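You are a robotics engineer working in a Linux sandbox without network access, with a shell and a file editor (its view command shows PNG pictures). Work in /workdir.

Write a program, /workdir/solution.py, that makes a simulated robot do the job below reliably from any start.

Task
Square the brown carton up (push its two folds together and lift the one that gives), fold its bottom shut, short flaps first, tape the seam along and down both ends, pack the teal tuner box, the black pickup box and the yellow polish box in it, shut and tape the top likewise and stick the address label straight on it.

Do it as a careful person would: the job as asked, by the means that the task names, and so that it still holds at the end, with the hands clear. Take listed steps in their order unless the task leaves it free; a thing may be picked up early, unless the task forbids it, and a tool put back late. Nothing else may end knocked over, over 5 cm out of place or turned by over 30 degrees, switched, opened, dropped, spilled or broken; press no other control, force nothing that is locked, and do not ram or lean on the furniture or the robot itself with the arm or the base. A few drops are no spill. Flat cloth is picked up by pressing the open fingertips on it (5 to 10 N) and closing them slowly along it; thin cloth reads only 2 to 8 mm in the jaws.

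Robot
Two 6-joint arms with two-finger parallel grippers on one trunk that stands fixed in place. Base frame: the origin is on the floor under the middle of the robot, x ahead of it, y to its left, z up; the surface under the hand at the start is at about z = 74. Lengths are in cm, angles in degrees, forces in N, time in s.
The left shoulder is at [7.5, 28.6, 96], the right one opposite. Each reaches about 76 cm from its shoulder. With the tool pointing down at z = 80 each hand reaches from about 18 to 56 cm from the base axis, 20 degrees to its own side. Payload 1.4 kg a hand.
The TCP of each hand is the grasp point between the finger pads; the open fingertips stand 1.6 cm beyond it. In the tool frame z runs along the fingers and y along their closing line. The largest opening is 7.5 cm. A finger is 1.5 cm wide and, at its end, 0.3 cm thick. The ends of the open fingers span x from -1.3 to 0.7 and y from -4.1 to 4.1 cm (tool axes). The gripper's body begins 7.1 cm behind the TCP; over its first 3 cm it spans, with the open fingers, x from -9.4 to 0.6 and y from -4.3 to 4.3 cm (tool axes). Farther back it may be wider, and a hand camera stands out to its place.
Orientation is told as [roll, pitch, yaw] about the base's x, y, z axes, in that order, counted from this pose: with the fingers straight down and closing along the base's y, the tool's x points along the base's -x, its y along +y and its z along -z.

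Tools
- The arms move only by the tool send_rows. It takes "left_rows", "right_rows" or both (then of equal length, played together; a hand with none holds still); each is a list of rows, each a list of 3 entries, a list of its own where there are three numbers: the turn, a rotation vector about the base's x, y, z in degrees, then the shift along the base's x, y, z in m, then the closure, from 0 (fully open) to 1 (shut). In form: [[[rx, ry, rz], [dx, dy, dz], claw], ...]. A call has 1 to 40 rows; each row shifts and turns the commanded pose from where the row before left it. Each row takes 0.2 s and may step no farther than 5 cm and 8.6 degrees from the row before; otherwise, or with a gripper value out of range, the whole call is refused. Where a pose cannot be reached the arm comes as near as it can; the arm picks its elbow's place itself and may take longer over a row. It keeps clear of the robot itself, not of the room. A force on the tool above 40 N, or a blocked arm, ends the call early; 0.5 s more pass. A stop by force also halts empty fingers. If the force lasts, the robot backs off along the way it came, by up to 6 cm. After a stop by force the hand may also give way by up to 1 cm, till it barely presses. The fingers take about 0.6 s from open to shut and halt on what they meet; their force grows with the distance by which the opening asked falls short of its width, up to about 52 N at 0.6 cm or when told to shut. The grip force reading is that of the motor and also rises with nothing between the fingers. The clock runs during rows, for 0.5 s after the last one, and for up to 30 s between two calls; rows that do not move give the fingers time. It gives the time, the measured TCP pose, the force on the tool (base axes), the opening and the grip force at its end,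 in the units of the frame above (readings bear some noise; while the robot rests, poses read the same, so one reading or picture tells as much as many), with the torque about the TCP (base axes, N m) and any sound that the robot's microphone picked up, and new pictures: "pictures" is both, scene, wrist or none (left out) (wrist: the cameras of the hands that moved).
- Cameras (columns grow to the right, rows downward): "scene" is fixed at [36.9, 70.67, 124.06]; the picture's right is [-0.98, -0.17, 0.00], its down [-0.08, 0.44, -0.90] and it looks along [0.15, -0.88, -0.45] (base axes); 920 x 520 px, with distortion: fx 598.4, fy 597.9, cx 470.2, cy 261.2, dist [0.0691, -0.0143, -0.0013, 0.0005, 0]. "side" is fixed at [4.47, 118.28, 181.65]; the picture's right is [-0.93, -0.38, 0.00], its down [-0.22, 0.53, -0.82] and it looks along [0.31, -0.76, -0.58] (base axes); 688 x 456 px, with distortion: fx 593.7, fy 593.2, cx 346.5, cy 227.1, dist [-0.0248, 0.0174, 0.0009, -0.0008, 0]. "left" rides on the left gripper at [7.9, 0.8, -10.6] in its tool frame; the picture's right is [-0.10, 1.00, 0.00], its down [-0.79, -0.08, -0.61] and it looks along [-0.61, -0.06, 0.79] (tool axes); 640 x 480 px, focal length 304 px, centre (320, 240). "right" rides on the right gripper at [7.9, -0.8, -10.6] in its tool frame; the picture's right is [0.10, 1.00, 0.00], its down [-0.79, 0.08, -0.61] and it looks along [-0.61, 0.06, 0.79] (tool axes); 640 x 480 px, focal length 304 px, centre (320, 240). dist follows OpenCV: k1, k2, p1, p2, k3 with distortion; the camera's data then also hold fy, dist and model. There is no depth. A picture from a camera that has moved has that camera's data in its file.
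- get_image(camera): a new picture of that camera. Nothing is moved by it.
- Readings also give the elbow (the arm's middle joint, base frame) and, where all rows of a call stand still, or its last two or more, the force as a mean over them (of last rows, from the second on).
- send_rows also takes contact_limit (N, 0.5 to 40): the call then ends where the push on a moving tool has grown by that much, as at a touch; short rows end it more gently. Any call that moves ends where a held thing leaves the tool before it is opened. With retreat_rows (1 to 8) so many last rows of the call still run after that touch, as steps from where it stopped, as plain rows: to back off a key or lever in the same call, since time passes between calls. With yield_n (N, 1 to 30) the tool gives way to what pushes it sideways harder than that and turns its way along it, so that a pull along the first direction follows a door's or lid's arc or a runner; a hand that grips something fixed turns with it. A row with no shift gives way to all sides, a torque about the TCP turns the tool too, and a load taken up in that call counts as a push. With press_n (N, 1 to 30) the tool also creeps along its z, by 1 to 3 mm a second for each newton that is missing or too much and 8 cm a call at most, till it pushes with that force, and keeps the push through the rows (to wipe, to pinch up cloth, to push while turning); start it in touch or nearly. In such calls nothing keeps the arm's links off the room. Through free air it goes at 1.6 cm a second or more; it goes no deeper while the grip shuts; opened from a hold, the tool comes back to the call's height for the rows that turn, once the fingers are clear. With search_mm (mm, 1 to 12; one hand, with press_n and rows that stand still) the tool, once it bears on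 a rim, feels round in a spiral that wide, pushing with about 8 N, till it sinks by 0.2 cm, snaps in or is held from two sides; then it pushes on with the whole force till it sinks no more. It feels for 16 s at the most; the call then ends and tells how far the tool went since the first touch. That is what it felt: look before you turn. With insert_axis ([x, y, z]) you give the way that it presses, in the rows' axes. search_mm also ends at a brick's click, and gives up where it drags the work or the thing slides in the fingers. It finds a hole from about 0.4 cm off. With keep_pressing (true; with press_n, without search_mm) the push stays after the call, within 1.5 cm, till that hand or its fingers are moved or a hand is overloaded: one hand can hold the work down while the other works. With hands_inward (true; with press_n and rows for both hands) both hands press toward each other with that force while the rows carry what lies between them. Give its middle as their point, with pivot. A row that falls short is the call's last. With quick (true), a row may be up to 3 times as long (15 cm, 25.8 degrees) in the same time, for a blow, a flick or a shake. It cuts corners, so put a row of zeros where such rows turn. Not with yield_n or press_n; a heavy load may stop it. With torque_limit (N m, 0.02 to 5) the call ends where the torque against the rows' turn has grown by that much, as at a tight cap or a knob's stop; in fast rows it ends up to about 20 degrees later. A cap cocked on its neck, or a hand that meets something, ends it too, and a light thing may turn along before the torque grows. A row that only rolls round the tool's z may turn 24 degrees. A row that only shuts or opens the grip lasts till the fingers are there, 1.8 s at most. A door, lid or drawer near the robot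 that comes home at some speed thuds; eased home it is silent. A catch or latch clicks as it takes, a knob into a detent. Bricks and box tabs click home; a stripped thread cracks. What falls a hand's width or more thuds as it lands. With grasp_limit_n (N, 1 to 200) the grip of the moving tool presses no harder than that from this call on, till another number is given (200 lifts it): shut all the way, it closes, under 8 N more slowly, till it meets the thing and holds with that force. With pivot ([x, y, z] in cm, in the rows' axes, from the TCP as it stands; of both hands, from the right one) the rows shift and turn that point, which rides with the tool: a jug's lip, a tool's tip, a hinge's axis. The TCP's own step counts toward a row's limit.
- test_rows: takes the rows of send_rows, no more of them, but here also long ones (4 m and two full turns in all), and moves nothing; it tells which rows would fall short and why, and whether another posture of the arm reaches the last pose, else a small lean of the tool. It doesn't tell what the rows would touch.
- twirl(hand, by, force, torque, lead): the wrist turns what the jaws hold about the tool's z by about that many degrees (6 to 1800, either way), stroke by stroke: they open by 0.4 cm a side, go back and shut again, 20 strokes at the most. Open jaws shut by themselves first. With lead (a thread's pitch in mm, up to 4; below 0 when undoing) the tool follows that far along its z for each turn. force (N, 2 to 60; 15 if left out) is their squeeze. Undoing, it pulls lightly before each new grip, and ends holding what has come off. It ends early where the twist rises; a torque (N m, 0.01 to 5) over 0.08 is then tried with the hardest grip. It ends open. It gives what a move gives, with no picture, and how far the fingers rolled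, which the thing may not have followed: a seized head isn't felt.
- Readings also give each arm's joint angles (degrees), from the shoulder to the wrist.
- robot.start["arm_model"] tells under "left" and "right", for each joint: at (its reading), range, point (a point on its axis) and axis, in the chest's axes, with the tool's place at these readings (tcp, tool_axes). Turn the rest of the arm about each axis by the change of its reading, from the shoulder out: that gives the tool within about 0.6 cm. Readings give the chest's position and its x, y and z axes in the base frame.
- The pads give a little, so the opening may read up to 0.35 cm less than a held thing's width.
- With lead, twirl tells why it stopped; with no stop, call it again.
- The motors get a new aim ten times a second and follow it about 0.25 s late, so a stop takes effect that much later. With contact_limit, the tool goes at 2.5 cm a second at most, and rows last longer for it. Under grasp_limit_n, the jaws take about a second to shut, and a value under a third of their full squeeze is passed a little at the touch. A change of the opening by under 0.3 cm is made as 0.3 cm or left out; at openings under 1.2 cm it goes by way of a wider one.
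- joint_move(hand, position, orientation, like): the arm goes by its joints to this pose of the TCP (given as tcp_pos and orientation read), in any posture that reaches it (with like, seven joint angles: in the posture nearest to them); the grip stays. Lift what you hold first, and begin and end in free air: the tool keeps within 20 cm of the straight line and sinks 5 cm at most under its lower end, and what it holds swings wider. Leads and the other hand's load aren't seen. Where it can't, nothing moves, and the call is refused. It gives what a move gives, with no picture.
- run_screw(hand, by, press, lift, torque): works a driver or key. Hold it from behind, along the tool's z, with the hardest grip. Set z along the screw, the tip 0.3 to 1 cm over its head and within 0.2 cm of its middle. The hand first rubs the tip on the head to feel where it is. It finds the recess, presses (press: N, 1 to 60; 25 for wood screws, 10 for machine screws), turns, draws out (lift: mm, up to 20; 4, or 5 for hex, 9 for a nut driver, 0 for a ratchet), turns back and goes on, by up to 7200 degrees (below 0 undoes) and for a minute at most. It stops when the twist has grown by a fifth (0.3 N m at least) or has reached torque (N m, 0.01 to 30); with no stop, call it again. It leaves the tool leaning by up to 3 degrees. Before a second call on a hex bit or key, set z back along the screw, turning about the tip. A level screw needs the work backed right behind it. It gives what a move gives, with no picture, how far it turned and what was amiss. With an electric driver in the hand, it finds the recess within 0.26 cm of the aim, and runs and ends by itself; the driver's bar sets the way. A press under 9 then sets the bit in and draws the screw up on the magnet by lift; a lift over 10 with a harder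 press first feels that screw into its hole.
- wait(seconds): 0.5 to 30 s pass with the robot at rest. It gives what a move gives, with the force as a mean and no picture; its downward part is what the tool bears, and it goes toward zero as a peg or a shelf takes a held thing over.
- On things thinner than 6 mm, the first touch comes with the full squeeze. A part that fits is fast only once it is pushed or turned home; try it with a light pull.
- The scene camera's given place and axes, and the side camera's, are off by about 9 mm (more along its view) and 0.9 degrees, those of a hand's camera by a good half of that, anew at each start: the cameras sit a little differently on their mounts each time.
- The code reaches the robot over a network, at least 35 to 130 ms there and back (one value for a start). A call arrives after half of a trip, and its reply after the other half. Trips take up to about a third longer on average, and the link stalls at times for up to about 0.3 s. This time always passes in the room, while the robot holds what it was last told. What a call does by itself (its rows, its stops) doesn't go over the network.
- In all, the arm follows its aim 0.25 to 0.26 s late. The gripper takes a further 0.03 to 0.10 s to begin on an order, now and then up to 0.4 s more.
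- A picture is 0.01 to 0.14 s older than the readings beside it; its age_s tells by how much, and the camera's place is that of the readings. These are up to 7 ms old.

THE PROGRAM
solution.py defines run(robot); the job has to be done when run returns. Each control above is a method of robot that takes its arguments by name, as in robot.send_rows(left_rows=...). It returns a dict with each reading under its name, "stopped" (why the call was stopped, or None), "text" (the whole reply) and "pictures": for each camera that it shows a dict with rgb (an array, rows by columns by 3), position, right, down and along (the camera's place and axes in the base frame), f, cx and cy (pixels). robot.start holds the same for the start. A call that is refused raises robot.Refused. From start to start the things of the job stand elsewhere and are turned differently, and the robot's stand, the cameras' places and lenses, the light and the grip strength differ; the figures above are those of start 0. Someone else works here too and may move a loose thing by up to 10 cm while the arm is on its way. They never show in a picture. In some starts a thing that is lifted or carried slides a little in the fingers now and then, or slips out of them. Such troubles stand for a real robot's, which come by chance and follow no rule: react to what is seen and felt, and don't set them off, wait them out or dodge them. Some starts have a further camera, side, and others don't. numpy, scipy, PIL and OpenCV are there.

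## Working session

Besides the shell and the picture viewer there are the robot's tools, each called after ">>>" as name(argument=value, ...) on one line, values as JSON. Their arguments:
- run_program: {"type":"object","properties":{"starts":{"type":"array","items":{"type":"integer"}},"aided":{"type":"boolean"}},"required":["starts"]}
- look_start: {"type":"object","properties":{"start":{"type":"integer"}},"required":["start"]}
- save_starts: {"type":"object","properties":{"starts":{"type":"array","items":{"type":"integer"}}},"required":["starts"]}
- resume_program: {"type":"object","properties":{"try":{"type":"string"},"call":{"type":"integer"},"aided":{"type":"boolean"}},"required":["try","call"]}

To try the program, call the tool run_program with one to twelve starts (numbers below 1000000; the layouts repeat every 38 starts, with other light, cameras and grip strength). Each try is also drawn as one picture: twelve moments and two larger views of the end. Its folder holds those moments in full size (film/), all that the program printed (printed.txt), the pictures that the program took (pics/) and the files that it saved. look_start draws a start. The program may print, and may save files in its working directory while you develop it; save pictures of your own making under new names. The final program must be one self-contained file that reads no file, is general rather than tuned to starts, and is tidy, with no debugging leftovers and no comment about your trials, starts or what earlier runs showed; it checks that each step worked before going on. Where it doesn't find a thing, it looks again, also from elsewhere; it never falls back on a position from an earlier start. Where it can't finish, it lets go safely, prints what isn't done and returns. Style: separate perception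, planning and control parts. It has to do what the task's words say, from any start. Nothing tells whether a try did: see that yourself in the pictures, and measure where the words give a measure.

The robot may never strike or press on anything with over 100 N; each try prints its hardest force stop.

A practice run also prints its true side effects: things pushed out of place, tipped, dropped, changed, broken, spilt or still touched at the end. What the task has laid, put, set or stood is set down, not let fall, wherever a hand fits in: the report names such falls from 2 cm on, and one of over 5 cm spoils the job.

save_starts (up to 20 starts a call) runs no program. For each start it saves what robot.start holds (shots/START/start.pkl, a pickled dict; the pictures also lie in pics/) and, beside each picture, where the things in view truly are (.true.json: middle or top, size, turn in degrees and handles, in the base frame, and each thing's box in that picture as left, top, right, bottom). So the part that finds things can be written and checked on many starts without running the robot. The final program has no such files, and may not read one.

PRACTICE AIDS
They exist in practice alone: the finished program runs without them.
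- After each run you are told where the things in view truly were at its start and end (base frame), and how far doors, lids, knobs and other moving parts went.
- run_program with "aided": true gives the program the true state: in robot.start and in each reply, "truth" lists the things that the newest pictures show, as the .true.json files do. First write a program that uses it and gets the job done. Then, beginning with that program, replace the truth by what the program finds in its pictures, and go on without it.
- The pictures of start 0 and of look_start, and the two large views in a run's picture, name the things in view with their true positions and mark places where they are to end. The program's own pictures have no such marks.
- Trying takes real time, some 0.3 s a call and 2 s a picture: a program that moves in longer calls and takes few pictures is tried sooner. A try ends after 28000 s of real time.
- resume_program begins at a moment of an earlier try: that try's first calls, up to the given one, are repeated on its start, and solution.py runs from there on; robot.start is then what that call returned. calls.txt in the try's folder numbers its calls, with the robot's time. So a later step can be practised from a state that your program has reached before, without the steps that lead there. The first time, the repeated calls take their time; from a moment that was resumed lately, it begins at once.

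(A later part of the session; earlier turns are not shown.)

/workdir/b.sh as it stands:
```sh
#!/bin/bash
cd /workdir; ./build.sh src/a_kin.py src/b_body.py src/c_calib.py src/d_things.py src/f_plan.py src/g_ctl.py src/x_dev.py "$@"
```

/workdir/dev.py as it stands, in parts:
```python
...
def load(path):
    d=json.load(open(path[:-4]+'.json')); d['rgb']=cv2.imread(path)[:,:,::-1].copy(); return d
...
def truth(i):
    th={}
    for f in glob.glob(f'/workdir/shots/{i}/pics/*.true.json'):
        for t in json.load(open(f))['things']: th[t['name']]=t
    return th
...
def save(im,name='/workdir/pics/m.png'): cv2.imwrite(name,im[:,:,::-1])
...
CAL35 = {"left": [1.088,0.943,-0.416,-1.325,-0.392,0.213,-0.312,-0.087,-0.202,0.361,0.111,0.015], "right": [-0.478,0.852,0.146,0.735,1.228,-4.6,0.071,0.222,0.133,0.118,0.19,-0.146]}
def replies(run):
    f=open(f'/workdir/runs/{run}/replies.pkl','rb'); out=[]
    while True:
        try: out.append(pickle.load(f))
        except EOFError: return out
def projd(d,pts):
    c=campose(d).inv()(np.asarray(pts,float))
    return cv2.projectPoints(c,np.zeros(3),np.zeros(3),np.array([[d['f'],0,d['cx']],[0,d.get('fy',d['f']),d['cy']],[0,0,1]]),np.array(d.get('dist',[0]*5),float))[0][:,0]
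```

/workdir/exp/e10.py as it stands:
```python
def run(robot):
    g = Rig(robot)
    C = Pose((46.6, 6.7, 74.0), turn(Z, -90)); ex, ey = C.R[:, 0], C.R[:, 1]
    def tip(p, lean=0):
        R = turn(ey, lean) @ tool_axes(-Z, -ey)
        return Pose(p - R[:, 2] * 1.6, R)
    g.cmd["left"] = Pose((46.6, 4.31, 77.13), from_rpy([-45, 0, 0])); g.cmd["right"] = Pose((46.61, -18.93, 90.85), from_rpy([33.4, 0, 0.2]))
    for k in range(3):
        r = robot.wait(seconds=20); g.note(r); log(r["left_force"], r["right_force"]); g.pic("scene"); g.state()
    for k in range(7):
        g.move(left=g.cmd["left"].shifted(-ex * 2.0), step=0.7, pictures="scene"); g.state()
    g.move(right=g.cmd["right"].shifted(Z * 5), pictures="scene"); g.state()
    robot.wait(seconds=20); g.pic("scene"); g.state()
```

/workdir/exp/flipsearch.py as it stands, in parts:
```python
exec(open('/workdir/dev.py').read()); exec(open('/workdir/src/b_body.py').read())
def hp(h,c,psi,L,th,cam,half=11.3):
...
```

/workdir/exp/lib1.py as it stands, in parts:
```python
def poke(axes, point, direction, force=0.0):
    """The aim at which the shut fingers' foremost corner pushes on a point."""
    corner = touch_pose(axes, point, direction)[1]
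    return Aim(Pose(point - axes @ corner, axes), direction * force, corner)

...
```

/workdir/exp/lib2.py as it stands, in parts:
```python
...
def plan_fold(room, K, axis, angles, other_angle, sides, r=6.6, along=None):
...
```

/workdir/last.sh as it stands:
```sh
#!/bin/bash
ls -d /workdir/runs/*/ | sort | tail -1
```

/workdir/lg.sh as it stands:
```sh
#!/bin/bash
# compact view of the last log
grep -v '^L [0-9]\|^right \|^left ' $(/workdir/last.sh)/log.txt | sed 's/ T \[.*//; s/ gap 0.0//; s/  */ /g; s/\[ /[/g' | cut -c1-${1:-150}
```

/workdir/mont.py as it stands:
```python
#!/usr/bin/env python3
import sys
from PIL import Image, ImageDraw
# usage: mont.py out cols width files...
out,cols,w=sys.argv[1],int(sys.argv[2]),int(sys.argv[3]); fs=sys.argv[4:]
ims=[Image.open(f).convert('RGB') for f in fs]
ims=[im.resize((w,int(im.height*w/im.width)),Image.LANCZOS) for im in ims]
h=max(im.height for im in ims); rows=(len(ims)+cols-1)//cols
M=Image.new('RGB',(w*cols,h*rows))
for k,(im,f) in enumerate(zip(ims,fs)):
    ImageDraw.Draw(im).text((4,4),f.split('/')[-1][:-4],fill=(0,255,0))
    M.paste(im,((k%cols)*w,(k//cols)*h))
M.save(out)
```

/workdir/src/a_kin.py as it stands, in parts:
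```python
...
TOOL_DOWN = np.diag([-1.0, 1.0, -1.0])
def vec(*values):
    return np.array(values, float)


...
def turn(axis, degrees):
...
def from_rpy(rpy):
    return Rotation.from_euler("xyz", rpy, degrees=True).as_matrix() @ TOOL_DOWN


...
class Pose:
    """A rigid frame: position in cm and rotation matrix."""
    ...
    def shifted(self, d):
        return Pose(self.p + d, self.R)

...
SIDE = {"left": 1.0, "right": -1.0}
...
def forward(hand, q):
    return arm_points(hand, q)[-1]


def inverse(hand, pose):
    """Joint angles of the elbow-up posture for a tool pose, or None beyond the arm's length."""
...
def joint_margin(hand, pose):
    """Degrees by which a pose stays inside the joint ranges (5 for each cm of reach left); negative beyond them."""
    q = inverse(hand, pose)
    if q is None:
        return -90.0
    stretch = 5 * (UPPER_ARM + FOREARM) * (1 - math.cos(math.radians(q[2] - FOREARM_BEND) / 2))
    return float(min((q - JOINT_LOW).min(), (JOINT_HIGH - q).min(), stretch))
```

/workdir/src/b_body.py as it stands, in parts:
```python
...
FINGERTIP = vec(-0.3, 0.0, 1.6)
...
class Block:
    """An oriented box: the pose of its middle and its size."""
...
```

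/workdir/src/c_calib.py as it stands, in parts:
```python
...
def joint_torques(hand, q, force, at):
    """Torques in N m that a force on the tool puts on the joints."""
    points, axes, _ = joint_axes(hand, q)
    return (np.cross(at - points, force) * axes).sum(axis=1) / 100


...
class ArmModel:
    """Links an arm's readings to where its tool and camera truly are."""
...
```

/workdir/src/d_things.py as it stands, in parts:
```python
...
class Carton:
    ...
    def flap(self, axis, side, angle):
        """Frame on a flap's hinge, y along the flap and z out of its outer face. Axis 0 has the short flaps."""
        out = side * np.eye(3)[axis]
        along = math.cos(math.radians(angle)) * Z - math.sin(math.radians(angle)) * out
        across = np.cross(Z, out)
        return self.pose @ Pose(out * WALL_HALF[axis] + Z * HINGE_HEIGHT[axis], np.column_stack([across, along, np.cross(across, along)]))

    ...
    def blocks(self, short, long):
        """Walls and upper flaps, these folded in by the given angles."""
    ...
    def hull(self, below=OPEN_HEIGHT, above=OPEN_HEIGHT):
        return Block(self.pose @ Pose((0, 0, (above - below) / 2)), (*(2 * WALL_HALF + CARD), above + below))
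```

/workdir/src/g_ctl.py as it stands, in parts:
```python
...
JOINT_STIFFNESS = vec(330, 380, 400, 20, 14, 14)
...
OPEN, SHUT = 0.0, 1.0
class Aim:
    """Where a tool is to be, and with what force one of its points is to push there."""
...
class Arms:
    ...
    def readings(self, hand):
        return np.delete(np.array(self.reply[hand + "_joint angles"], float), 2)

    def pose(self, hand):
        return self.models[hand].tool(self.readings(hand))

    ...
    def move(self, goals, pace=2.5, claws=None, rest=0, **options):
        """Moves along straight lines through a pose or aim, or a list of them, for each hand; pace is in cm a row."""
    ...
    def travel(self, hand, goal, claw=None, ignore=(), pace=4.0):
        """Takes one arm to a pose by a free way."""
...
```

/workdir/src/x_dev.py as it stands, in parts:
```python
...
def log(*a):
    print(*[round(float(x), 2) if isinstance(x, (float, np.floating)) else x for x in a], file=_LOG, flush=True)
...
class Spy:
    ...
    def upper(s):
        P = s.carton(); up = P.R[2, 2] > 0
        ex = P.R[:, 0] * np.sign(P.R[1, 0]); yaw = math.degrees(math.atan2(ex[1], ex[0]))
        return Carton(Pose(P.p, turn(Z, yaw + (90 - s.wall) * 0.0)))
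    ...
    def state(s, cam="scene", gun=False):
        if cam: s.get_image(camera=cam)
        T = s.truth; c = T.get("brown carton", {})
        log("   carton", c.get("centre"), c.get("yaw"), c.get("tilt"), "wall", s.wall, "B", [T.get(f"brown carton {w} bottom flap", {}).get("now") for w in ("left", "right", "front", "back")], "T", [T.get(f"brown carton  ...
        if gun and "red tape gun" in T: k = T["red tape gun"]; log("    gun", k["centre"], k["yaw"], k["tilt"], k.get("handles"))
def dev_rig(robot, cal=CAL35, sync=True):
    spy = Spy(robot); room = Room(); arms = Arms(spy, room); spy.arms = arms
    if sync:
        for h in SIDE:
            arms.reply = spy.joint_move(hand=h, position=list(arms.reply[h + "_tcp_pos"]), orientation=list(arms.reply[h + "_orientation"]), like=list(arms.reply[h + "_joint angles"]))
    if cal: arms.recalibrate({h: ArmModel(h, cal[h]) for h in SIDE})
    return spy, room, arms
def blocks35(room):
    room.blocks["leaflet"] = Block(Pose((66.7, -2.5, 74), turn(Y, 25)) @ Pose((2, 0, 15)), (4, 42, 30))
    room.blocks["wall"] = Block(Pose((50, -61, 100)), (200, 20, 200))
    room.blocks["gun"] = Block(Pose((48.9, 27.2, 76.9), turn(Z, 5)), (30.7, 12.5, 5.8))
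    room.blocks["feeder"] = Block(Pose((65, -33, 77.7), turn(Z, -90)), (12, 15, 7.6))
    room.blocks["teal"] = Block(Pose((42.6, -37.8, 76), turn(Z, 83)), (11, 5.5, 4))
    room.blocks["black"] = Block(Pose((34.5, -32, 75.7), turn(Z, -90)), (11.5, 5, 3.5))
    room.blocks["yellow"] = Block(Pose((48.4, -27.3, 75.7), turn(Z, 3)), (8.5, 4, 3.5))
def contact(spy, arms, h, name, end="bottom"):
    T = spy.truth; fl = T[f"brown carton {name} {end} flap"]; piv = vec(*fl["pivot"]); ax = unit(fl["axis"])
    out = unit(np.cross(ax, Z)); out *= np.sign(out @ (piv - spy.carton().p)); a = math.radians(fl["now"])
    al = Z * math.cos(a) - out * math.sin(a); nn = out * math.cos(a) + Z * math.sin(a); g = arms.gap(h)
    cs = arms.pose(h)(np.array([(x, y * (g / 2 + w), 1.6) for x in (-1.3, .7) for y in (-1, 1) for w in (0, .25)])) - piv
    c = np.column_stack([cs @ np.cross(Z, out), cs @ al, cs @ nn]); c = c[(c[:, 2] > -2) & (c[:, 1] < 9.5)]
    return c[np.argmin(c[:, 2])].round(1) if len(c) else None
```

>>> resume_program(try="runs/037_start35", call=76, aided=true)

```text
start 35: the program ran to its end; ended at 120 s after 21 calls; force stops 0; side effects: post carton left bottom is still touched; post carton front bottom is still touched; picture: runs/041_start35/film.png
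truly, at the start (base frame, cm): brown carton middle [46.5, 5.5, 74.2], turned -90.0 degrees; teal tuner box middle [42.6, -37.8, 76.0], turned 83.0 degrees; brown carton inside top [42.0, 5.5, 82.3], turned -90.0 degrees; black pickup box middle [34.5, -32.0, 75.7], turned -90.0 degrees; yellow polish box middle [48.4, -27.3, 75.7], turned 3.0 degrees; address label middle [63.5, -33.0, 81.5], turned -90.0 degrees; brown carton front bottom flap middle [37.4, 5.5, 74.2], turned to 0.0 degrees (shut 90.0, open 0.0); brown carton left bottom flap middle [37.8, 8.5, 74.8], turned to 0.0 degrees (shut 90.0, open 0.0); brown carton back bottom flap middle [37.4, -10.5, 75.1], turned to 0.0 degrees (shut 90.0, open 0.0); brown carton left wall middle [46.5, 8.5, 74.8], turned to 2.0 degrees (shut 90.0, open 0.0); brown carton back wall middle [46.5, -10.5, 75.1], turned to 178.0 degrees (shut 90.0, open 0.0); brown carton back top flap middle [55.6, -10.5, 75.1], turned to 0.0 degrees (shut 90.0, open 0.0); brown carton left top flap middle [55.2, 8.5, 74.8], turned to 0.0 degrees (shut 90.0, open 0.0); brown carton front top flap middle [55.6, 5.5, 74.2], turned to 0.0 degrees (shut 90.0, open 0.0); red tape gun middle [48.9, 27.2, 76.9], turned 5.0 degrees; label feeder middle [66.1, -33.0, 77.7], turned -90.0 degrees
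truly, at the end (base frame, cm): brown carton middle [35.5, -3.8, 87.1], turned -70.0 degrees; teal tuner box middle [42.6, -37.8, 76.0], turned 83.0 degrees; brown carton inside top [43.1, -1.0, 91.8], turned -70.0 degrees; black pickup box middle [34.5, -32.0, 75.7], turned -90.0 degrees; yellow polish box middle [48.5, -28.6, 75.7], turned -1.0 degrees; address label middle [63.5, -33.0, 81.5], turned -90.0 degrees; brown carton left bottom flap middle [39.5, 4.2, 96.0], turned to 4.2 degrees (shut 90.0, open 0.0); brown carton front bottom flap middle [35.1, -3.9, 96.3], turned to -3.9 degrees (shut 90.0, open 0.0); brown carton left wall middle [39.7, 4.6, 87.3], turned to 53.8 degrees (shut 90.0, open 0.0); brown carton back bottom flap middle [51.0, -8.2, 96.6], turned to -0.4 degrees (shut 90.0, open 0.0); brown carton left top flap middle [39.9, 4.6, 78.5], turned to 0.9 degrees (shut 90.0, open 0.0); brown carton back wall middle [51.2, -8.2, 87.4], turned to 126.2 degrees (shut 90.0, open 0.0); brown carton front top flap middle [35.8, -3.6, 78.0], turned to 2.0 degrees (shut 90.0, open 0.0); brown carton right bottom flap middle [46.8, -16.5, 96.0], turned to 1.2 degrees (shut 90.0, open 0.0); brown carton right wall middle [47.0, -16.5, 87.3], turned to 53.8 degrees (shut 90.0, open 0.0); brown carton back top flap middle [51.3, -8.1, 78.3], turned to 0.4 degrees (shut 90.0, open 0.0)
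truly, parts that move: brown carton front bottom flap turns from 90 (shut) to 0 (open) degrees: 0 at the start, -8.1 to 0.2 on the way, -3.9 at the end; brown carton left bottom flap turns from 90 (shut) to 0 (open) degrees: 0 at the start, 0 to 15.5 on the way, 4.2 at the end; brown carton back bottom flap turns from 90 (shut) to 0 (open) degrees: 0 at the start, -0.4 to 0 on the way, -0.4 at the end; brown carton left wall turns from 90 (shut) to 0 (open) degrees: 2 at the start, 2 to 86 on the way, 53.8 at the end; brown carton back wall turns from 90 (shut) to 0 (open) degrees: 178 at the start, 94 to 178 on the way, 126.2 at the end; brown carton back top flap turns from 90 (shut) to 0 (open) degrees: 0 at the start, 0 to 0.5 on the way, 0.4 at the end; brown carton left top flap turns from 90 (shut) to 0 (open) degrees: 0 at the start, 0 to 1.2 on the way, 0.9 at the end; brown carton front top flap turns from 90 (shut) to 0 (open) degrees: 0 at the start, -1.4 to 2 on the way, 2 at the end
```

```bash
cd /workdir && ./lg.sh | tail -n +8; grep '^right' $(./last.sh)/log.txt | cut -c1-70
```

```text
#8 t102 l tip [48.77 7.19 98.92] [0. -32. -50.] F [4. -1. 1.] gap 7.49 
#9 t102 l tip [48.75 7.3 98.8 ] [0. -32. -50.] F [5. 0. 2.] gap 7.49 
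#10 t103 l tip [47.06 6.11 98.78] [-0. -32. -50.] F [4. -2. 1.] gap 7.49 
#10 t103 r tip [31.75 -5.68 97.94] [49. -12. -45.] F [-3. -2. -1.] 
 carton [37.3, 7.1, 87.1] -140.0 90 wall 85.6 B [0.0, 0.4, 0.2, 0.0]
 contacts [2. 6.4 -0.2] [-1. 6.5 0.6]
#11 t105 l tip [45.76 4.86 98.19] [2. -30. -51.] F [6. -0. 5.] gap 7.49 
#11 t105 r tip [33.28 -4.24 96.36] [47. -12. -45.] F [-4. -4. -1.] 
 carton [39.7, 5.3, 87.1] -126.0 90 wall 67.3 B [12.3, 2.9, -2.6, -0.4]
 contacts [1.9 6.3 -0.6] [-6.8 5. 0. ]
#12 t106 l tip [45.25 3.88 96.72] [5. -29. -52.] F [2. 6. 4.] gap 7.49 
#12 t106 r tip [33.76 -3.8 93.51] [43. -12. -44.] F [-6. -6. -0.] 
 carton [40.5, 5.4, 87.1] -125.0 90 wall 52.1 B [15.5, 1.5, -8.1, -0.4]
 contacts [0.9 5. -0.4] [-7.3 2.1 -0.2]
#13 t108 l tip [43.38 2.65 94.25] [1. -26. -50.] F [-0. 2. 2.] gap 7.49 
#13 t108 r tip [34.96 -2.62 91.78] [59. -5. -60.] F [-0. 1. 1.] 
 carton [37.7, 6.0, 87.1] -104.0 90 wall 41.3 B [5.3, 1.2, -3.0, -0.4]
 contacts [-3.9 2.1 -0.4] [-9. 0.3 -1.1]
#14 t109 l tip [43.13 2.48 92.16] [0. -22. -49.] F [-1. 3. 0.] gap 7.49 
#14 t109 r tip [34.44 -3.14 89.71] [40. -9. -61.] F [-4. -2. -0.] 
 carton [36.5, 5.7, 87.1] -100.0 90 wall 43.0 B [3.2, 1.2, -1.8, -0.4]
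 contacts [-4.8 0. -0.5] [-11. -2.1 -1.3]
#15 t111 l tip [44.05 3.32 97.03] [0. -22. -50.] F [-4. 4. -3.] gap 7.49 
 carton [36.3, 5.0, 87.2] -98.0 90 wall 51.4 B [3.2, 1.2, -0.9, -0.4]
#17 t116 l tip [39.6 -0.11 92.21] [0. -23. -8.] F [2. 1. 6.] gap 7.49 
 carton [35.5, -3.7, 87.1] -70.0 88 wall 53.5 B [3.3, 1.2, -3.3, -0.4]
#19 t120 l tip [39.75 -0.11 92.12] [1. -23. -8.] F [2. -2. 5.] gap 7.49 
#19 t120 r tip [30.08 -7.05 98.46] [50. -12. -45.] F [2. 2. 1.] 
 carton [35.5, -3.8, 87.1] -70.0 89 wall 53.8 B [4.2, 1.2, -3.9, -0.4]
 carton [35.5, -3.8, 87.1] -70.0 89 wall 53.8 B [4.2, 1.2, -3.9, -0.4]
L tips in K [[10.5, 0.45, 4.55], [3.85, 3.91, 4.45]]
right 0 [30.08 -7.27 98.3 ] [ 49. -13. -46.] margin 33.46 ease 3.63
right 0 [31.99 -5.66 98.3 ] [ 49. -13. -46.] margin 36.89 ease 3.53
right 25 [34.09 -3.9  97.44] [ 49. -13. -46.] margin 39.58 ease 3.59
right 50 [35.42 -2.78 95.65] [ 49. -13. -46.] margin 39.49 ease 3.52
right 76 [35.93 -2.36 93.45] [ 63.  -3. -62.] margin 22.83 ease 2.92
right 103 [35.66 -2.58 91.26] [ 44.  -8. -63.] margin 19.45 ease 2.31
```

```bash
cd /workdir && grep ' r tip' /tmp/mock/log.txt | cut -c1-70 | head -8; python3 - <<'E'
exec(open('/workdir/dev.py').read())
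for n,r,t in replies('041_start35'):
    if n in (7,10,11,12): print(n, r['right_joint angles'], r['right_force'], r['right_wrist_torque'])
P=Pose((0,0,0),from_rpy([49,-13,-46])); P=Pose(vec(34.09,-3.9,97.44)-P.R@FINGERTIP,P.R); m=ArmModel('right',CAL35['right'])
print(m.readings(P)); q=inverse('right',P)
C=np.array([ (lambda dq: (forward('right',q+dq*1e-2)(FINGERTIP)-P(FINGERTIP))*100)(np.degrees(joint_torques('right',q,f,P(FINGERTIP))/JOINT_STIFFNESS)) for f in np.eye(3)]); print(C)
E
./mont.py pics/m.png 3 500 $(ls runs/041_start35/film/*.png | head -6); ls runs/041_start35/film
```

```text
#5 t92 r tip [30.08 -7.28 98.3 ] [ 49. -13. -46.] F [3. 1. 1.] gap 0.0
#7 t95 r tip [31.99 -5.67 98.3 ] [ 49. -13. -46.] F [3. 1. 1.] gap 0.0
#8 t96 r tip [34.11 -3.97 97.36] [ 49. -13. -46.] F [3. 1. 1.] gap 0.0
#9 t97 r tip [35.28 -3.06 95.2 ] [ 48. -13. -46.] F [3. 1. 1.] gap 0.0
#10 t99 r tip [35.42 -2.87 92.07] [ 60.  -5. -61.] F [3. 1. 1.] gap 0.
#11 t101 r tip [34.79 -3.38 90.02] [ 40.  -9. -62.] F [3. 1. 1.] gap 0
#16 t109 r tip [30.08 -7.28 98.3 ] [ 49. -13. -46.] F [3. 1. 1.] gap 0
7 [38.7, -31.5, 0.0, 141.2, 17.3, 91.9, 81.1] [-1.2, 0.8, 0.6] [-0.04, 0.06, -0.07]
10 [39.1, -24.7, 0.0, 138.1, 14.1, 92.0, 81.2] [-2.9, -2.3, -1.0] [0.0, 0.02, -0.06]
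11 [39.6, -17.2, 0.0, 135.3, 11.6, 92.5, 81.3] [-4.1, -4.4, -1.1] [-0.02, 0.05, -0.03]
12 [39.9, -11.6, 0.0, 135.5, 9.0, 93.0, 81.2] [-5.5, -5.8, -0.5] [-0.11, 0.11, -0.03]
[ 39.73 -17.28 134.66   9.89  93.6   81.64]
[[ 0.24 -0.06  0.14]
 [-0.06  0.22  0.14]
 [ 0.14  0.14  0.28]]
00_88s.png
01_88s.png
02_90s.png
03_90s.png
04_98s.png
05_103s.png
06_109s.png
07_111s.png
08_116s.png
09_116s.png
10_120s.png
11_120s.png
```

```bash
cd /workdir && cat > exp/e25.py <<'E'
def run(robot):
    spy, room, arms = dev_rig(robot); blocks35(room)
    top = 74.7
    a = poke(turn(X, -20) @ TOOL_DOWN, vec(44, 10, top), -Z)
    arms.travel("left", a.pose.shifted(Z * 3), SHUT); arms.move({"left": a}); a.push = -Z * 30; arms.move({"left": a})
    for name, R in {"tip": TOOL_DOWN, "side30": turn(Y, -30) @ turn(Z, 80) @ TOOL_DOWN}.items():
      for x, F in ((37.5, 0), (37.5, 18), (46.5, 18)):
        log("==", name, x, F)
        a = poke(R, vec(x, -12, top + (1 if F == 0 else 0)), -Z)
        arms.travel("right", a.pose.shifted(Z * 3), SHUT); arms.move({"right": a})
        at = lambda s: Aim(a.pose.shifted(Y * s), -Z * F, a.point)
        arms.move({"right": at(0)})
        for s in (5, -5):
            arms.move({"right": at(s)}, pace=0.7); log("   lag", at(s).pose(a.point) - arms.pose("right")(a.point))
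        arms.move({"right": Aim(arms.pose("right").shifted(Z * 3))})
    spy.state()
E
./b.sh exp/lib1.py exp/e25.py && ./mock.py shots/35/start.pkl
```

```text
mock ok; robot time 66 cpu 0
```

>>> run_program(starts=[35], aided=true)

```text
start 35: the program ran to its end; ended at 66 s after 42 calls; force stops 0; side effects: post carton left is still touched; picture: runs/042_start35/film.png
truly, at the start (base frame, cm): brown carton middle [46.5, 5.5, 74.2], turned -90.0 degrees; teal tuner box middle [42.6, -37.8, 76.0], turned 83.0 degrees; brown carton inside top [42.0, 5.5, 82.3], turned -90.0 degrees; black pickup box middle [34.5, -32.0, 75.7], turned -90.0 degrees; yellow polish box middle [48.4, -27.3, 75.7], turned 3.0 degrees; address label middle [63.5, -33.0, 81.5], turned -90.0 degrees; brown carton front bottom flap middle [37.4, 5.5, 74.2], turned to 0.0 degrees (shut 90.0, open 0.0); brown carton left bottom flap middle [37.8, 8.5, 74.8], turned to 0.0 degrees (shut 90.0, open 0.0); brown carton back bottom flap middle [37.4, -10.5, 75.1], turned to 0.0 degrees (shut 90.0, open 0.0); brown carton left wall middle [46.5, 8.5, 74.8], turned to 2.0 degrees (shut 90.0, open 0.0); brown carton back wall middle [46.5, -10.5, 75.1], turned to 178.0 degrees (shut 90.0, open 0.0); brown carton back top flap middle [55.6, -10.5, 75.1], turned to 0.0 degrees (shut 90.0, open 0.0); brown carton left top flap middle [55.2, 8.5, 74.8], turned to 0.0 degrees (shut 90.0, open 0.0); brown carton front top flap middle [55.6, 5.5, 74.2], turned to 0.0 degrees (shut 90.0, open 0.0); red tape gun middle [48.9, 27.2, 76.9], turned 5.0 degrees; label feeder middle [66.1, -33.0, 77.7], turned -90.0 degrees
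truly, at the end (base frame, cm): brown carton middle [46.7, 5.4, 74.2], turned -87.0 degrees; teal tuner box middle [42.6, -37.8, 76.0], turned 83.0 degrees; brown carton inside top [42.3, 5.2, 82.3], turned -87.0 degrees; black pickup box middle [34.5, -32.0, 75.7], turned -90.0 degrees; yellow polish box middle [48.4, -27.3, 75.7], turned 3.0 degrees; address label middle [63.5, -33.0, 81.5], turned -90.0 degrees; brown carton back wall middle [47.5, -10.5, 75.1], turned to 178.0 degrees (shut 90.0, open 0.0); brown carton left wall middle [46.6, 8.4, 74.8], turned to 2.0 degrees (shut 90.0, open 0.0); brown carton left bottom flap middle [37.8, 8.0, 74.8], turned to 0.0 degrees (shut 90.0, open 0.0); brown carton front bottom flap middle [37.6, 5.0, 74.2], turned to 0.1 degrees (shut 90.0, open 0.0); brown carton back bottom flap middle [38.4, -11.0, 75.1], turned to 0.4 degrees (shut 90.0, open 0.0); brown carton back top flap middle [56.6, -10.1, 75.1], turned to 0.0 degrees (shut 90.0, open 0.0); brown carton left top flap middle [55.3, 8.9, 74.8], turned to 0.0 degrees (shut 90.0, open 0.0); brown carton front top flap middle [55.9, 5.9, 74.2], turned to 0.0 degrees (shut 90.0, open 0.0); red tape gun middle [48.9, 27.2, 76.9], turned 5.0 degrees; label feeder middle [66.1, -33.0, 77.7], turned -90.0 degrees
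truly, parts that move: brown carton front bottom flap turns from 90 (shut) to 0 (open) degrees: 0 at the start, 0 to 0.1 on the way, 0.1 at the end; brown carton left bottom flap turns from 90 (shut) to 0 (open) degrees: 0 at the start, 0 to 0 on the way, 0 at the end; brown carton back bottom flap turns from 90 (shut) to 0 (open) degrees: 0 at the start, 0 to 0.5 on the way, 0.4 at the end; brown carton left wall turns from 90 (shut) to 0 (open) degrees: 2 at the start, 2 to 2 on the way, 2 at the end; brown carton back wall turns from 90 (shut) to 0 (open) degrees: 178 at the start, 178 to 178 on the way, 178 at the end; brown carton back top flap turns from 90 (shut) to 0 (open) degrees: 0 at the start, 0 to 0 on the way, 0 at the end; brown carton left top flap turns from 90 (shut) to 0 (open) degrees: 0 at the start, 0 to 0 on the way, 0 at the end; brown carton front top flap turns from 90 (shut) to 0 (open) degrees: 0 at the start, 0 to 0 on the way, 0 at the end
```

```bash
cd /workdir && grep -B1 'lag\|==' $(./last.sh)/log.txt | grep -v '^--' | cut -c1-120 | awk '/==/{print;next} /lag/{print p, $0} {p=$0}' | sed 's/gap 0.0//'
```

```text
== tip 37.5 0
#9 t11 r tip [36.48 -6.72 75.74] [ 0. -0.  0.] F [-3. -2.  0.]      lag [ 0.02 -0.04 -0.05]
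#10 t15 r tip [ 36.43 -16.86  75.7 ] [-0.  0. -0.] F [ 3.  2. -2.]      lag [ 0.07  0.12 -0.  ]
== tip 37.5 18
#15 t21 r tip [35.95 -9.79 74.44] [-7.  1.  2.] F [-2. -7. 10.]      lag [0.55 3.   0.24]
#16 t24 r tip [ 36.59 -14.45  74.47] [ 6.  1. -2.] F [2. 6. 7.]      lag [-0.08 -2.27  0.26]
== tip 46.5 18
#21 t31 r tip [45.06 -9.59 74.26] [-6.  1.  2.] F [-5. -8.  9.]      lag [0.44 2.8  0.43]
#22 t34 r tip [ 45.5 -14.5  74.3] [ 6.  1. -2.] F [4. 8. 9.]      lag [ 0.01 -2.22  0.43]
== side30 37.5 0
#27 t42 r tip [37.84 -6.03 75.98] [-30.  -5.  82.] F [-1. -3.  1.]      lag [ 0.02 -0.03 -0.07]
#28 t46 r tip [ 37.77 -16.39  75.88] [-29.  -5.  81.] F [ 1.  2. -1.]      lag [0.1  0.33 0.02]
== side30 37.5 18
#33 t52 r tip [36.74 -8.78 74.5 ] [-29.   1.  80.] F [ 0. -8. 11.]      lag [1.15 2.73 0.3 ]
#34 t55 r tip [ 38.04 -11.94  74.57] [-27. -16.  84.] F [-1.  8. 10.]      lag [-0.22 -4.16  0.51]
== side30 46.5 18
#39 t62 r tip [45.65 -8.7  74.24] [-28.   1.  80.] F [-1. -8. 11.]      lag [1.24 2.65 0.57]
#40 t65 r tip [ 46.6  -12.07  74.35] [-27. -15.  85.] F [-2.  7. 13.]      lag [ 0.2  -4.02  0.72]
```

```bash
cd /workdir && grep 'carton' runs/036_start35/log.txt | tail -4 | cut -c1-110; tail -3 runs/036_start35/calls.txt; grep -v '^left\|^right' runs/035_start35/log.txt | cut -c1-110 | tail -22
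```

```text
   carton [36.3, 1.9, 87.1] -112.0 90 wall 87.6 B [67.8, 75.1, -1.4, -1.4] T [1.2, -0.0, -0.4, 0.9]
   carton [36.3, 1.9, 87.1] -112.0 90 wall 87.6 B [128.2, 120.8, -1.4, -1.4] T [1.2, -0.0, -0.3, 0.9]
   carton [35.5, 0.2, 87.1] -113.0 90 wall 87.6 B [91.9, 136.9, -1.4, -1.4] T [1.2, -0.0, -0.3, 0.9]
   carton [35.7, 1.1, 87.1] -115.0 90 wall 87.6 B [71.8, 78.8, -1.4, -1.4] T [1.2, -0.0, -0.3, 0.9]
79 144.7 s get_image
80 150.9 s send_rows
81 151.0 s get_image
#9 t123 r tip [52.86 -2.48 97.75] [ 50. -30.  10.] F [ 7. -7.  4.] gap 0.0 
   carton [37.3, 2.6, 87.1] -110.0 90 wall 90.0 B [58.9, 56.9, 4.4, 4.6] T [1.2, -0.0, -1.4, 2.9]
#11 t125 l tip [37.97  2.78 91.28] [-25. -39.  22.] F [-20.   7.   8.] gap 0.0 
#11 t125 r tip [53.55 -1.82 96.77] [ 43. -18.  -4.] F [ 14. -13.  11.] gap 0.0 
   carton [37.7, 2.6, 87.1] -107.0 90 wall 90.0 B [58.9, 56.9, 1.9, 4.7] T [1.2, -0.0, 0.2, 1.9]
#13 t127 l tip [39.44  2.76 91.2 ] [-20. -30.  23.] F [-27.  11.   9.] gap 0.0 
#13 t127 r tip [55.91 -2.39 95.35] [ 34. -15. -22.] F [ 17. -22.  18.] gap 0.0 
   carton [39.6, 2.8, 87.1] -106.0 91 wall 89.9 B [59.0, 56.9, 4.6, 4.7] T [1.2, -0.0, -6.5, 12.9]
#15 t128 l tip [39.19  3.2  90.75] [-19. -30.  22.] F [-2.  1.  0.] gap 0.0 stopped in row 2 (right hand): the
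#15 t128 r tip [58.14 -2.3  96.38] [ 36. -21. -24.] F [-0. -2.  3.] gap 0.0 stopped in row 2 (right hand): the
     ['stopped in row 2 (right hand): the force on the tool passed its limit at 42 N (the readings are from af
   carton [40.2, 2.9, 87.1] -108.0 90 wall 90.0 B [58.8, 56.8, 3.3, 4.6] T [1.2, -0.0, 1.5, 0.1]
#17 t133 l tip [40.08  2.89 90.08] [-21. -31.  24.] F [-3.  1.  1.] gap 0.0 stopped in row 24 (right hand): th
#17 t133 r tip [59.21 -1.7  96.02] [ 39. -21. -26.] F [ 2. -1.  4.] gap 0.0 stopped in row 24 (right hand): th
     ['stopped in row 24 (right hand): the force on the tool passed its limit at 44 N (the readings are from a
   carton [40.8, 2.9, 87.1] -110.0 90 wall 90.0 B [58.8, 56.9, 4.3, 4.6] T [1.2, -0.0, 0.2, 1.5]
   carton [40.8, 2.9, 87.1] -110.0 90 wall 90.0 B [58.8, 56.9, 4.4, 4.6] T [1.2, -0.0, 0.2, 1.5]
#20 t136 l tip [38.71  3.9  90.01] [-17. -29.  23.] F [-4.  3.  1.] gap 0.0 stopped in row 11 (right hand): th
#20 t136 r tip [57.78 -1.44 95.45] [ 38. -17. -25.] F [-2. -2. -0.] gap 0.0 stopped in row 11 (right hand): th
     ['stopped in row 11 (right hand): the arm was blocked (hand on something outside); the commanded pose is 
   carton [39.9, 3.7, 87.1] -116.0 90 wall 90.0 B [58.8, 56.9, 4.4, 4.5] T [1.2, -0.0, 1.4, 0.5]
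   carton [39.9, 3.7, 87.1] -116.0 90 wall 90.0 B [58.8, 56.9, 4.4, 4.5] T [1.2, -0.0, 1.3, 0.5]
```

```bash
cd /workdir && cat > exp/e26.py <<'E'
def run(robot):
    spy, room, arms = dev_rig(robot); blocks35(room)
    arms.move({h: arms.pose(h).shifted(vec(0, 2 * SIDE[h], 5)) for h in SIDE}); spy.state()
    K = spy.upper(); room.blocks["carton"] = K.hull()
    angles = (0, 10, 20, 32, 50, 70, 90)
    P = plan_fold(room, K, 1, angles, 75, {"left": 1, "right": -1}, r=7.0)
    for h in SIDE: arms.travel(h, P[h][0], SHUT)
    for k in range(1, 8):
        a = angles[k - 1]
        arms.move({h: Aim(P[h][k], -K.flap(1, SIDE[h], a).R[:, 2] * 5 * min(1, a / 30)) for h in SIDE}, pace=1.0); spy.state(None)
        log("   contacts", contact(spy, arms, "left", "front"), contact(spy, arms, "right", "back"))
        if a >= 32 and spy.truth["brown carton back bottom flap"]["now"] < 15: break
    spy.state()
E
./b.sh exp/lib1.py exp/lib2.py exp/lib3.py exp/e26.py
```

```text
(no output)
```

>>> resume_program(try="runs/036_start35", call=81, aided=true)

```text
start 35: the program ran to its end; ended at 174 s after 11 calls; force stops 0; side effects: post carton back bottom is still touched; post carton front bottom is still touched; picture: runs/043_start35/film.png
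truly, at the start (base frame, cm): brown carton middle [46.5, 5.5, 74.2], turned -90.0 degrees; teal tuner box middle [42.6, -37.8, 76.0], turned 83.0 degrees; brown carton inside top [42.0, 5.5, 82.3], turned -90.0 degrees; black pickup box middle [34.5, -32.0, 75.7], turned -90.0 degrees; yellow polish box middle [48.4, -27.3, 75.7], turned 3.0 degrees; address label middle [63.5, -33.0, 81.5], turned -90.0 degrees; brown carton front bottom flap middle [37.4, 5.5, 74.2], turned to 0.0 degrees (shut 90.0, open 0.0); brown carton left bottom flap middle [37.8, 8.5, 74.8], turned to 0.0 degrees (shut 90.0, open 0.0); brown carton back bottom flap middle [37.4, -10.5, 75.1], turned to 0.0 degrees (shut 90.0, open 0.0); brown carton left wall middle [46.5, 8.5, 74.8], turned to 2.0 degrees (shut 90.0, open 0.0); brown carton back wall middle [46.5, -10.5, 75.1], turned to 178.0 degrees (shut 90.0, open 0.0); brown carton back top flap middle [55.6, -10.5, 75.1], turned to 0.0 degrees (shut 90.0, open 0.0); brown carton left top flap middle [55.2, 8.5, 74.8], turned to 0.0 degrees (shut 90.0, open 0.0); brown carton front top flap middle [55.6, 5.5, 74.2], turned to 0.0 degrees (shut 90.0, open 0.0); red tape gun middle [48.9, 27.2, 76.9], turned 5.0 degrees; label feeder middle [66.1, -33.0, 77.7], turned -90.0 degrees
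truly, at the end (base frame, cm): brown carton middle [36.0, 1.0, 87.1], turned -114.0 degrees; teal tuner box middle [42.6, -37.8, 76.0], turned 83.0 degrees; brown carton inside top [43.4, -2.4, 91.6], turned -114.0 degrees; black pickup box middle [34.5, -32.0, 75.7], turned -90.0 degrees; yellow polish box middle [48.5, -28.6, 75.7], turned -1.0 degrees; address label middle [63.5, -33.0, 81.5], turned -90.0 degrees; brown carton front bottom flap middle [36.4, 0.8, 96.3], turned to 6.7 degrees (shut 90.0, open 0.0); brown carton back bottom flap middle [50.2, -5.6, 96.2], turned to 10.2 degrees (shut 90.0, open 0.0); brown carton left bottom flap middle [46.4, 4.2, 93.1], turned to 72.0 degrees (shut 90.0, open 0.0); brown carton back wall middle [50.8, -5.9, 87.1], turned to 90.6 degrees (shut 90.0, open 0.0); brown carton right bottom flap middle [40.4, -9.1, 92.6], turned to 78.7 degrees (shut 90.0, open 0.0); brown carton left wall middle [48.0, 7.7, 87.1], turned to 89.4 degrees (shut 90.0, open 0.0); brown carton right wall middle [38.8, -12.7, 87.1], turned to 89.4 degrees (shut 90.0, open 0.0); brown carton front top flap middle [35.9, 1.0, 78.0], turned to -1.2 degrees (shut 90.0, open 0.0); brown carton back top flap middle [50.5, -5.8, 78.0], turned to 4.2 degrees (shut 90.0, open 0.0); brown carton left top flap middle [48.0, 7.6, 78.4], turned to 1.2 degrees (shut 90.0, open 0.0)
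truly, parts that move: brown carton front bottom flap turns from 90 (shut) to 0 (open) degrees: 0 at the start, -1.5 to 7 on the way, 6.7 at the end; brown carton left bottom flap turns from 90 (shut) to 0 (open) degrees: 0 at the start, 0 to 128.2 on the way, 72 at the end; brown carton back bottom flap turns from 90 (shut) to 0 (open) degrees: 0 at the start, -1.5 to 10.2 on the way, 10.2 at the end; brown carton left wall turns from 90 (shut) to 0 (open) degrees: 2 at the start, 2 to 89.5 on the way, 89.4 at the end; brown carton back wall turns from 90 (shut) to 0 (open) degrees: 178 at the start, 90.5 to 178 on the way, 90.6 at the end; brown carton back top flap turns from 90 (shut) to 0 (open) degrees: 0 at the start, 0 to 4.2 on the way, 4.2 at the end; brown carton left top flap turns from 90 (shut) to 0 (open) degrees: 0 at the start, 0 to 1.2 on the way, 1.2 at the end; brown carton front top flap turns from 90 (shut) to 0 (open) degrees: 0 at the start, -1.2 to 0.5 on the way, -1.2 at the end
```

```bash
cd /workdir && ./lg.sh | tail -n +6; cat $(./last.sh)/printed.txt | tail -3
```

```text
#7 t170 l tip [34.87 1.27 99.06] [41. -32. -92.] F [-2. 2. -1.] 
#7 t170 r tip [51.42 -6.62 99.22] [70. -0. -0.] F [6. -1. 0.] 
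 carton [35.6, 1.2, 87.1] -115.0 90 wall 87.6 B [71.7, 78.7, -1.4, -0.2]
 contacts [0.9 7.5 0. ] [-0.2 7.2 0.3]
#8 t171 l tip [36.04 0.75 98.91] [41. -32. -92.] F [-1. 0. 1.] 
#8 t171 r tip [50.37 -6.06 98.99] [70. -0. 0.] F [10. -2. 1.] 
 carton [35.5, 1.2, 87.1] -115.0 89 wall 88.9 B [71.8, 78.7, 4.8, 7.4]
 contacts [0.8 7.4 -0.5] [-0.4 6.9 0.2]
#9 t173 l tip [36.61 0.52 98.15] [39. -31. -91.] F [-9. 5. 1.] 
#9 t173 r tip [50.26 -5.75 99.05] [55. -3. -1.] F [-0. -3. -0.] 
 carton [35.7, 1.1, 87.1] -115.0 90 wall 89.5 B [71.9, 78.7, 7.0, 9.5]
 contacts [0.8 6.7 -0.7] [-0.3 7.1 -0. ]
#10 t174 l tip [36.7 0.59 96.26] [35. -29. -90.] F [-16. 8. 2.] 
#10 t174 r tip [50.51 -5.61 97.99] [54. -8. -2.] F [14. -7. 4.] 
 carton [36.0, 1.0, 87.1] -114.0 90 wall 89.4 B [72.0, 78.7, 6.9, 10.0]
 contacts [0.7 4.8 -0.8] [-0.1 6. -0.3]
 carton [36.0, 1.0, 87.1] -114.0 90 wall 89.4 B [72.0, 78.7, 6.7, 10.1]
```

```bash
cd /workdir && grep carton runs/037_start35/log.txt | cut -c1-70; cat > exp/e25.py <<'E'
def run(robot):
    spy, room, arms = dev_rig(robot); blocks35(room)
    room.blocks["carton"] = Block(Pose((46.5, -2.5, 74.5)), (27, 39, 1))
    for name, R, d in (("tip", TOOL_DOWN, Y), ("tipx", TOOL_DOWN, X), ("side15", turn(X, -15) @ TOOL_DOWN, X), ("side45", turn(X, -45) @ TOOL_DOWN, X), ("cam30", turn(Y, -30) @ TOOL_DOWN, Y), ("fin20", turn(Y, 20) @ TOOL_DOWN, Y)):
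        log("==", name)
        a = poke(R, vec(38, -24 if d[0] else -23.7, 74), -Z)
        a = poke(R, vec(34, 22, 74), -Z)
        if joint_margin("left", a.pose) < 3: log("no reach"); continue
        arms.travel("left", a.pose.shifted(Z * 8), SHUT); arms.move({"left": a})
        at = lambda s: Aim(a.pose.shifted(d * s), -Z * 8, a.point)
        arms.move({"left": at(0)})
        for s in (3.5, -3.5):
            arms.move({"left": at(s)}, pace=0.7); log("   lag", at(s).pose(a.point) - arms.pose("left")(a.point))
        arms.move({"left": Aim(arms.pose("left").shifted(Z * 6))})
E
python3 - <<'E'
exec(open('/workdir/dev.py').read())
d=load('/workdir/shots/35/pics/000_side.png')
S=12; xs,ys=np.meshgrid(np.arange(15,80,1/S),np.arange(-55,50,1/S),indexing='ij'); P=np.stack([xs[::-1],ys[:,::-1],xs*0+74],-1)
uv=projd(d,P.reshape(-1,3)).reshape(*xs.shape,2).astype(np.float32); im=cv2.remap(d['rgb'],uv[...,0],uv[...,1],1)
for x in range(20,80,10): cv2.line(im,(0,(80-x)*S),(2000,(80-x)*S),(0,0,255)); cv2.putText(im,str(x),(2,(80-x)*S),0,.6,(0,0,255))
for y in range(-50,50,10): cv2.line(im,((50-y)*S,0),((50-y)*S,2000),(0,0,255)); cv2.putText(im,str(y),((50-y)*S,20),0,.6,(0,0,255))
save(cv2.resize(im,None,fx=.7,fy=.7,interpolation=cv2.INTER_AREA))
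E
```

```text
   carton [36.3, 2.6, 87.1] -112.0 90 wall 86.0 B [0.0, 0.1, 0.2, 0.0]
   carton [36.6, 2.9, 88.3] -109.0 91 wall 85.9 B [0.0, 0.1, 0.2, 0.0]
   carton [36.5, 5.2, 88.7] -125.0 92 wall 85.9 B [0.0, 0.1, 0.2, 0.0]
   carton [37.1, 7.4, 88.9] -140.0 93 wall 85.9 B [0.0, 0.1, 0.2, 0.0]
   carton [37.3, 7.2, 87.3] -140.0 90 wall 86.0 B [0.0, 0.1, 0.2, 0.0]
   carton [37.2, 7.0, 87.1] -140.0 90 wall 86.0 B [0.0, 0.1, 0.2, 0.0]
```

View /workdir/pics/m.png

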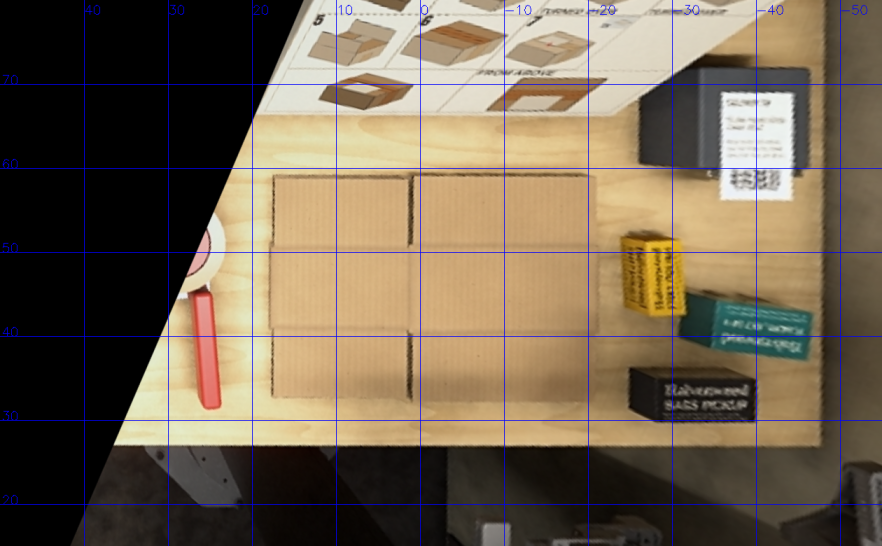

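```bash
cd /workdir && python3 - <<'E'
s=open('/workdir/exp/e25.py').read()
s=s.replace('"left"','"right"').replace('vec(34, 22, 74)','vec(52, -18, 74)').replace('room.blocks["carton"] = Block(Pose((46.5, -2.5, 74.5)), (27, 39, 1))','spy.state(); room.blocks["carton"] = spy.upper().hull()').replace("turn(X, -15)","turn(X, 15)").replace("turn(X, -45)","turn(X, 45)")
open('/workdir/exp/e25.py','w').write(s)
E
./b.sh exp/lib1.py exp/e25.py && ./mock.py runs/037_start35; grep -c reach /tmp/mock/log.txt
```

```text
0Traceback (most recent call last):
  File "/workdir/./mock.py", line 36, in <module>
    t = time.time(); R = Robot(); G['run'](R); print('mock ok; robot time', round(R.r['t'] - r['t']), 'cpu', round(time.time() - t))
                                  ~~~~~~~~^^^
  File "/workdir/solution.py", line 818, in run
    arms.move({"right": at(s)}, pace=0.7); log("   lag", at(s).pose(a.point) - arms.pose("right")(a.point))
    ~~~~~~~~~^^^^^^^^^^^^^^^^^^^^^^^^^^^^
  File "/workdir/solution.py", line 666, in move
    return self.play({hand: track[1:] + track[-1:] * rest for hand, track in tracks.items()}, claws, **options)
           ~~~~~~~~~^^^^^^^^^^^^^^^^^^^^^^^^^^^^^^^^^^^^^^^^^^^^^^^^^^^^^^^^^^^^^^^^^^^^^^^^^^^^^^^^^^^^^^^^^^^
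  File "/workdir/solution.py", line 634, in play
    commands = {hand: [self.command[hand]] + [self.command_for(hand, aim) for aim in track] for hand, track in tracks.items()}
                                              ~~~~~~~~~~~~~~~~^^^^^^^^^^^
  File "/workdir/solution.py", line 628, in command_for
    raise Trouble(f"a place is out of the {hand} arm's reach")
<run_path>.Trouble: a place is out of the right arm's reach
```

>>> resume_program(try="runs/037_start35", call=76, aided=true)

```text
start 35: the program crashed; ended at 105 s after 12 calls; force stops 0; side effects: none; picture: runs/044_start35/film.png
truly, at the start (base frame, cm): brown carton middle [46.5, 5.5, 74.2], turned -90.0 degrees; teal tuner box middle [42.6, -37.8, 76.0], turned 83.0 degrees; brown carton inside top [42.0, 5.5, 82.3], turned -90.0 degrees; black pickup box middle [34.5, -32.0, 75.7], turned -90.0 degrees; yellow polish box middle [48.4, -27.3, 75.7], turned 3.0 degrees; address label middle [63.5, -33.0, 81.5], turned -90.0 degrees; brown carton front bottom flap middle [37.4, 5.5, 74.2], turned to 0.0 degrees (shut 90.0, open 0.0); brown carton left bottom flap middle [37.8, 8.5, 74.8], turned to 0.0 degrees (shut 90.0, open 0.0); brown carton back bottom flap middle [37.4, -10.5, 75.1], turned to 0.0 degrees (shut 90.0, open 0.0); brown carton left wall middle [46.5, 8.5, 74.8], turned to 2.0 degrees (shut 90.0, open 0.0); brown carton back wall middle [46.5, -10.5, 75.1], turned to 178.0 degrees (shut 90.0, open 0.0); brown carton back top flap middle [55.6, -10.5, 75.1], turned to 0.0 degrees (shut 90.0, open 0.0); brown carton left top flap middle [55.2, 8.5, 74.8], turned to 0.0 degrees (shut 90.0, open 0.0); brown carton front top flap middle [55.6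, 5.5, 74.2], turned to 0.0 degrees (shut 90.0, open 0.0); red tape gun middle [48.9, 27.2, 76.9], turned 5.0 degrees; label feeder middle [66.1, -33.0, 77.7], turned -90.0 degrees
truly, at the end (base frame, cm): brown carton middle [37.2, 7.0, 87.1], turned -140.0 degrees; teal tuner box middle [42.6, -37.8, 76.0], turned 83.0 degrees; brown carton inside top [42.4, 0.7, 91.6], turned -140.0 degrees; black pickup box middle [34.5, -32.0, 75.7], turned -90.0 degrees; yellow polish box middle [48.5, -28.6, 75.7], turned -1.0 degrees; address label middle [63.5, -33.0, 81.5], turned -90.0 degrees; brown carton left bottom flap middle [50.6, 7.6, 95.9], turned to 0.0 degrees (shut 90.0, open 0.0); brown carton left wall middle [50.6, 7.6, 87.1], turned to 86.0 degrees (shut 90.0, open 0.0); brown carton back top flap middle [46.8, -6.2, 78.0], turned to 0.5 degrees (shut 90.0, open 0.0); brown carton back wall middle [46.9, -6.2, 87.1], turned to 94.0 degrees (shut 90.0, open 0.0); brown carton left top flap middle [50.5, 7.5, 78.4], turned to 1.2 degrees (shut 90.0, open 0.0); brown carton front bottom flap middle [37.2, 6.9, 96.3], turned to 0.2 degrees (shut 90.0, open 0.0); brown carton back bottom flap middle [46.9, -6.2, 96.3], turned to 0.0 degrees (shut 90.0, open 0.0); brown carton right top flap middle [33.4, -6.8, 78.4], turned to -0.0 degrees (shut 90.0, open 0.0); label feeder middle [66.1, -33.0, 77.7], turned -90.0 degrees; brown carton front top flap middle [37.2, 6.9, 78.0], turned to 0.2 degrees (shut 90.0, open 0.0)
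truly, parts that move: brown carton front bottom flap turns from 90 (shut) to 0 (open) degrees: 0 at the start, 0 to 0.2 on the way, 0.2 at the end; brown carton left bottom flap turns from 90 (shut) to 0 (open) degrees: 0 at the start, 0 to 0 on the way, 0 at the end; brown carton back bottom flap turns from 90 (shut) to 0 (open) degrees: 0 at the start, 0 to 0 on the way, 0 at the end; brown carton left wall turns from 90 (shut) to 0 (open) degrees: 2 at the start, 2 to 86 on the way, 86 at the end; brown carton back wall turns from 90 (shut) to 0 (open) degrees: 178 at the start, 94 to 178 on the way, 94 at the end; brown carton back top flap turns from 90 (shut) to 0 (open) degrees: 0 at the start, 0 to 0.5 on the way, 0.5 at the end; brown carton left top flap turns from 90 (shut) to 0 (open) degrees: 0 at the start, 0 to 1.2 on the way, 1.2 at the end; brown carton front top flap turns from 90 (shut) to 0 (open) degrees: 0 at the start, 0 to 0.2 on the way, 0.2 at the end
Traceback (most recent call last):
  File "solution.py", line 818, in run
    arms.move({"right": at(s)}, pace=0.7); log("   lag", at(s).pose(a.point) - arms.pose("right")(a.point))
    ~~~~~~~~~^^^^^^^^^^^^^^^^^^^^^^^^^^^^
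  File "solution.py", line 666, in move
    return self.play({hand: track[1:] + track[-1:] * rest for hand, track in tracks.items()}, claws, **options)
           ~~~~~~~~~^^^^^^^^^^^^^^^^^^^^^^^^^^^^^^^^^^^^^^^^^^^^^^^^^^^^^^^^^^^^^^^^^^^^^^^^^^^^^^^^^^^^^^^^^^^
  File "solution.py", line 634, in play
    commands = {hand: [self.command[hand]] + [self.command_for(hand, aim) for aim in track] for hand, track in tracks.items()}
                                              ~~~~~~~~~~~~~~~~^^^^^^^^^^^
  File "solution.py", line 628, in command_for
    raise Trouble(f"a place is out of the {hand} arm's reach")
<run_path>.Trouble: a place is out of the right arm's reach
```

```bash
cd /workdir && grep -B1 'lag\|==' $(./last.sh)/log.txt | grep -v '^--' | cut -c1-120 | awk '/==/{print;next} /lag/{print p, $0} {p=$0}' | sed 's/gap 0.0//'
```

```text
== tip
#7 t98 r tip [ 51.07 -14.31  73.47] [-0. -0.  0.] F [-9. -3.  0.]      lag [-0.07  0.06  0.53]
#8 t101 r tip [ 50.79 -21.46  73.3 ] [-1.  1. -0.] F [ 7.  2. -1.]      lag [0.21 0.22 0.7 ]
== tipx
```

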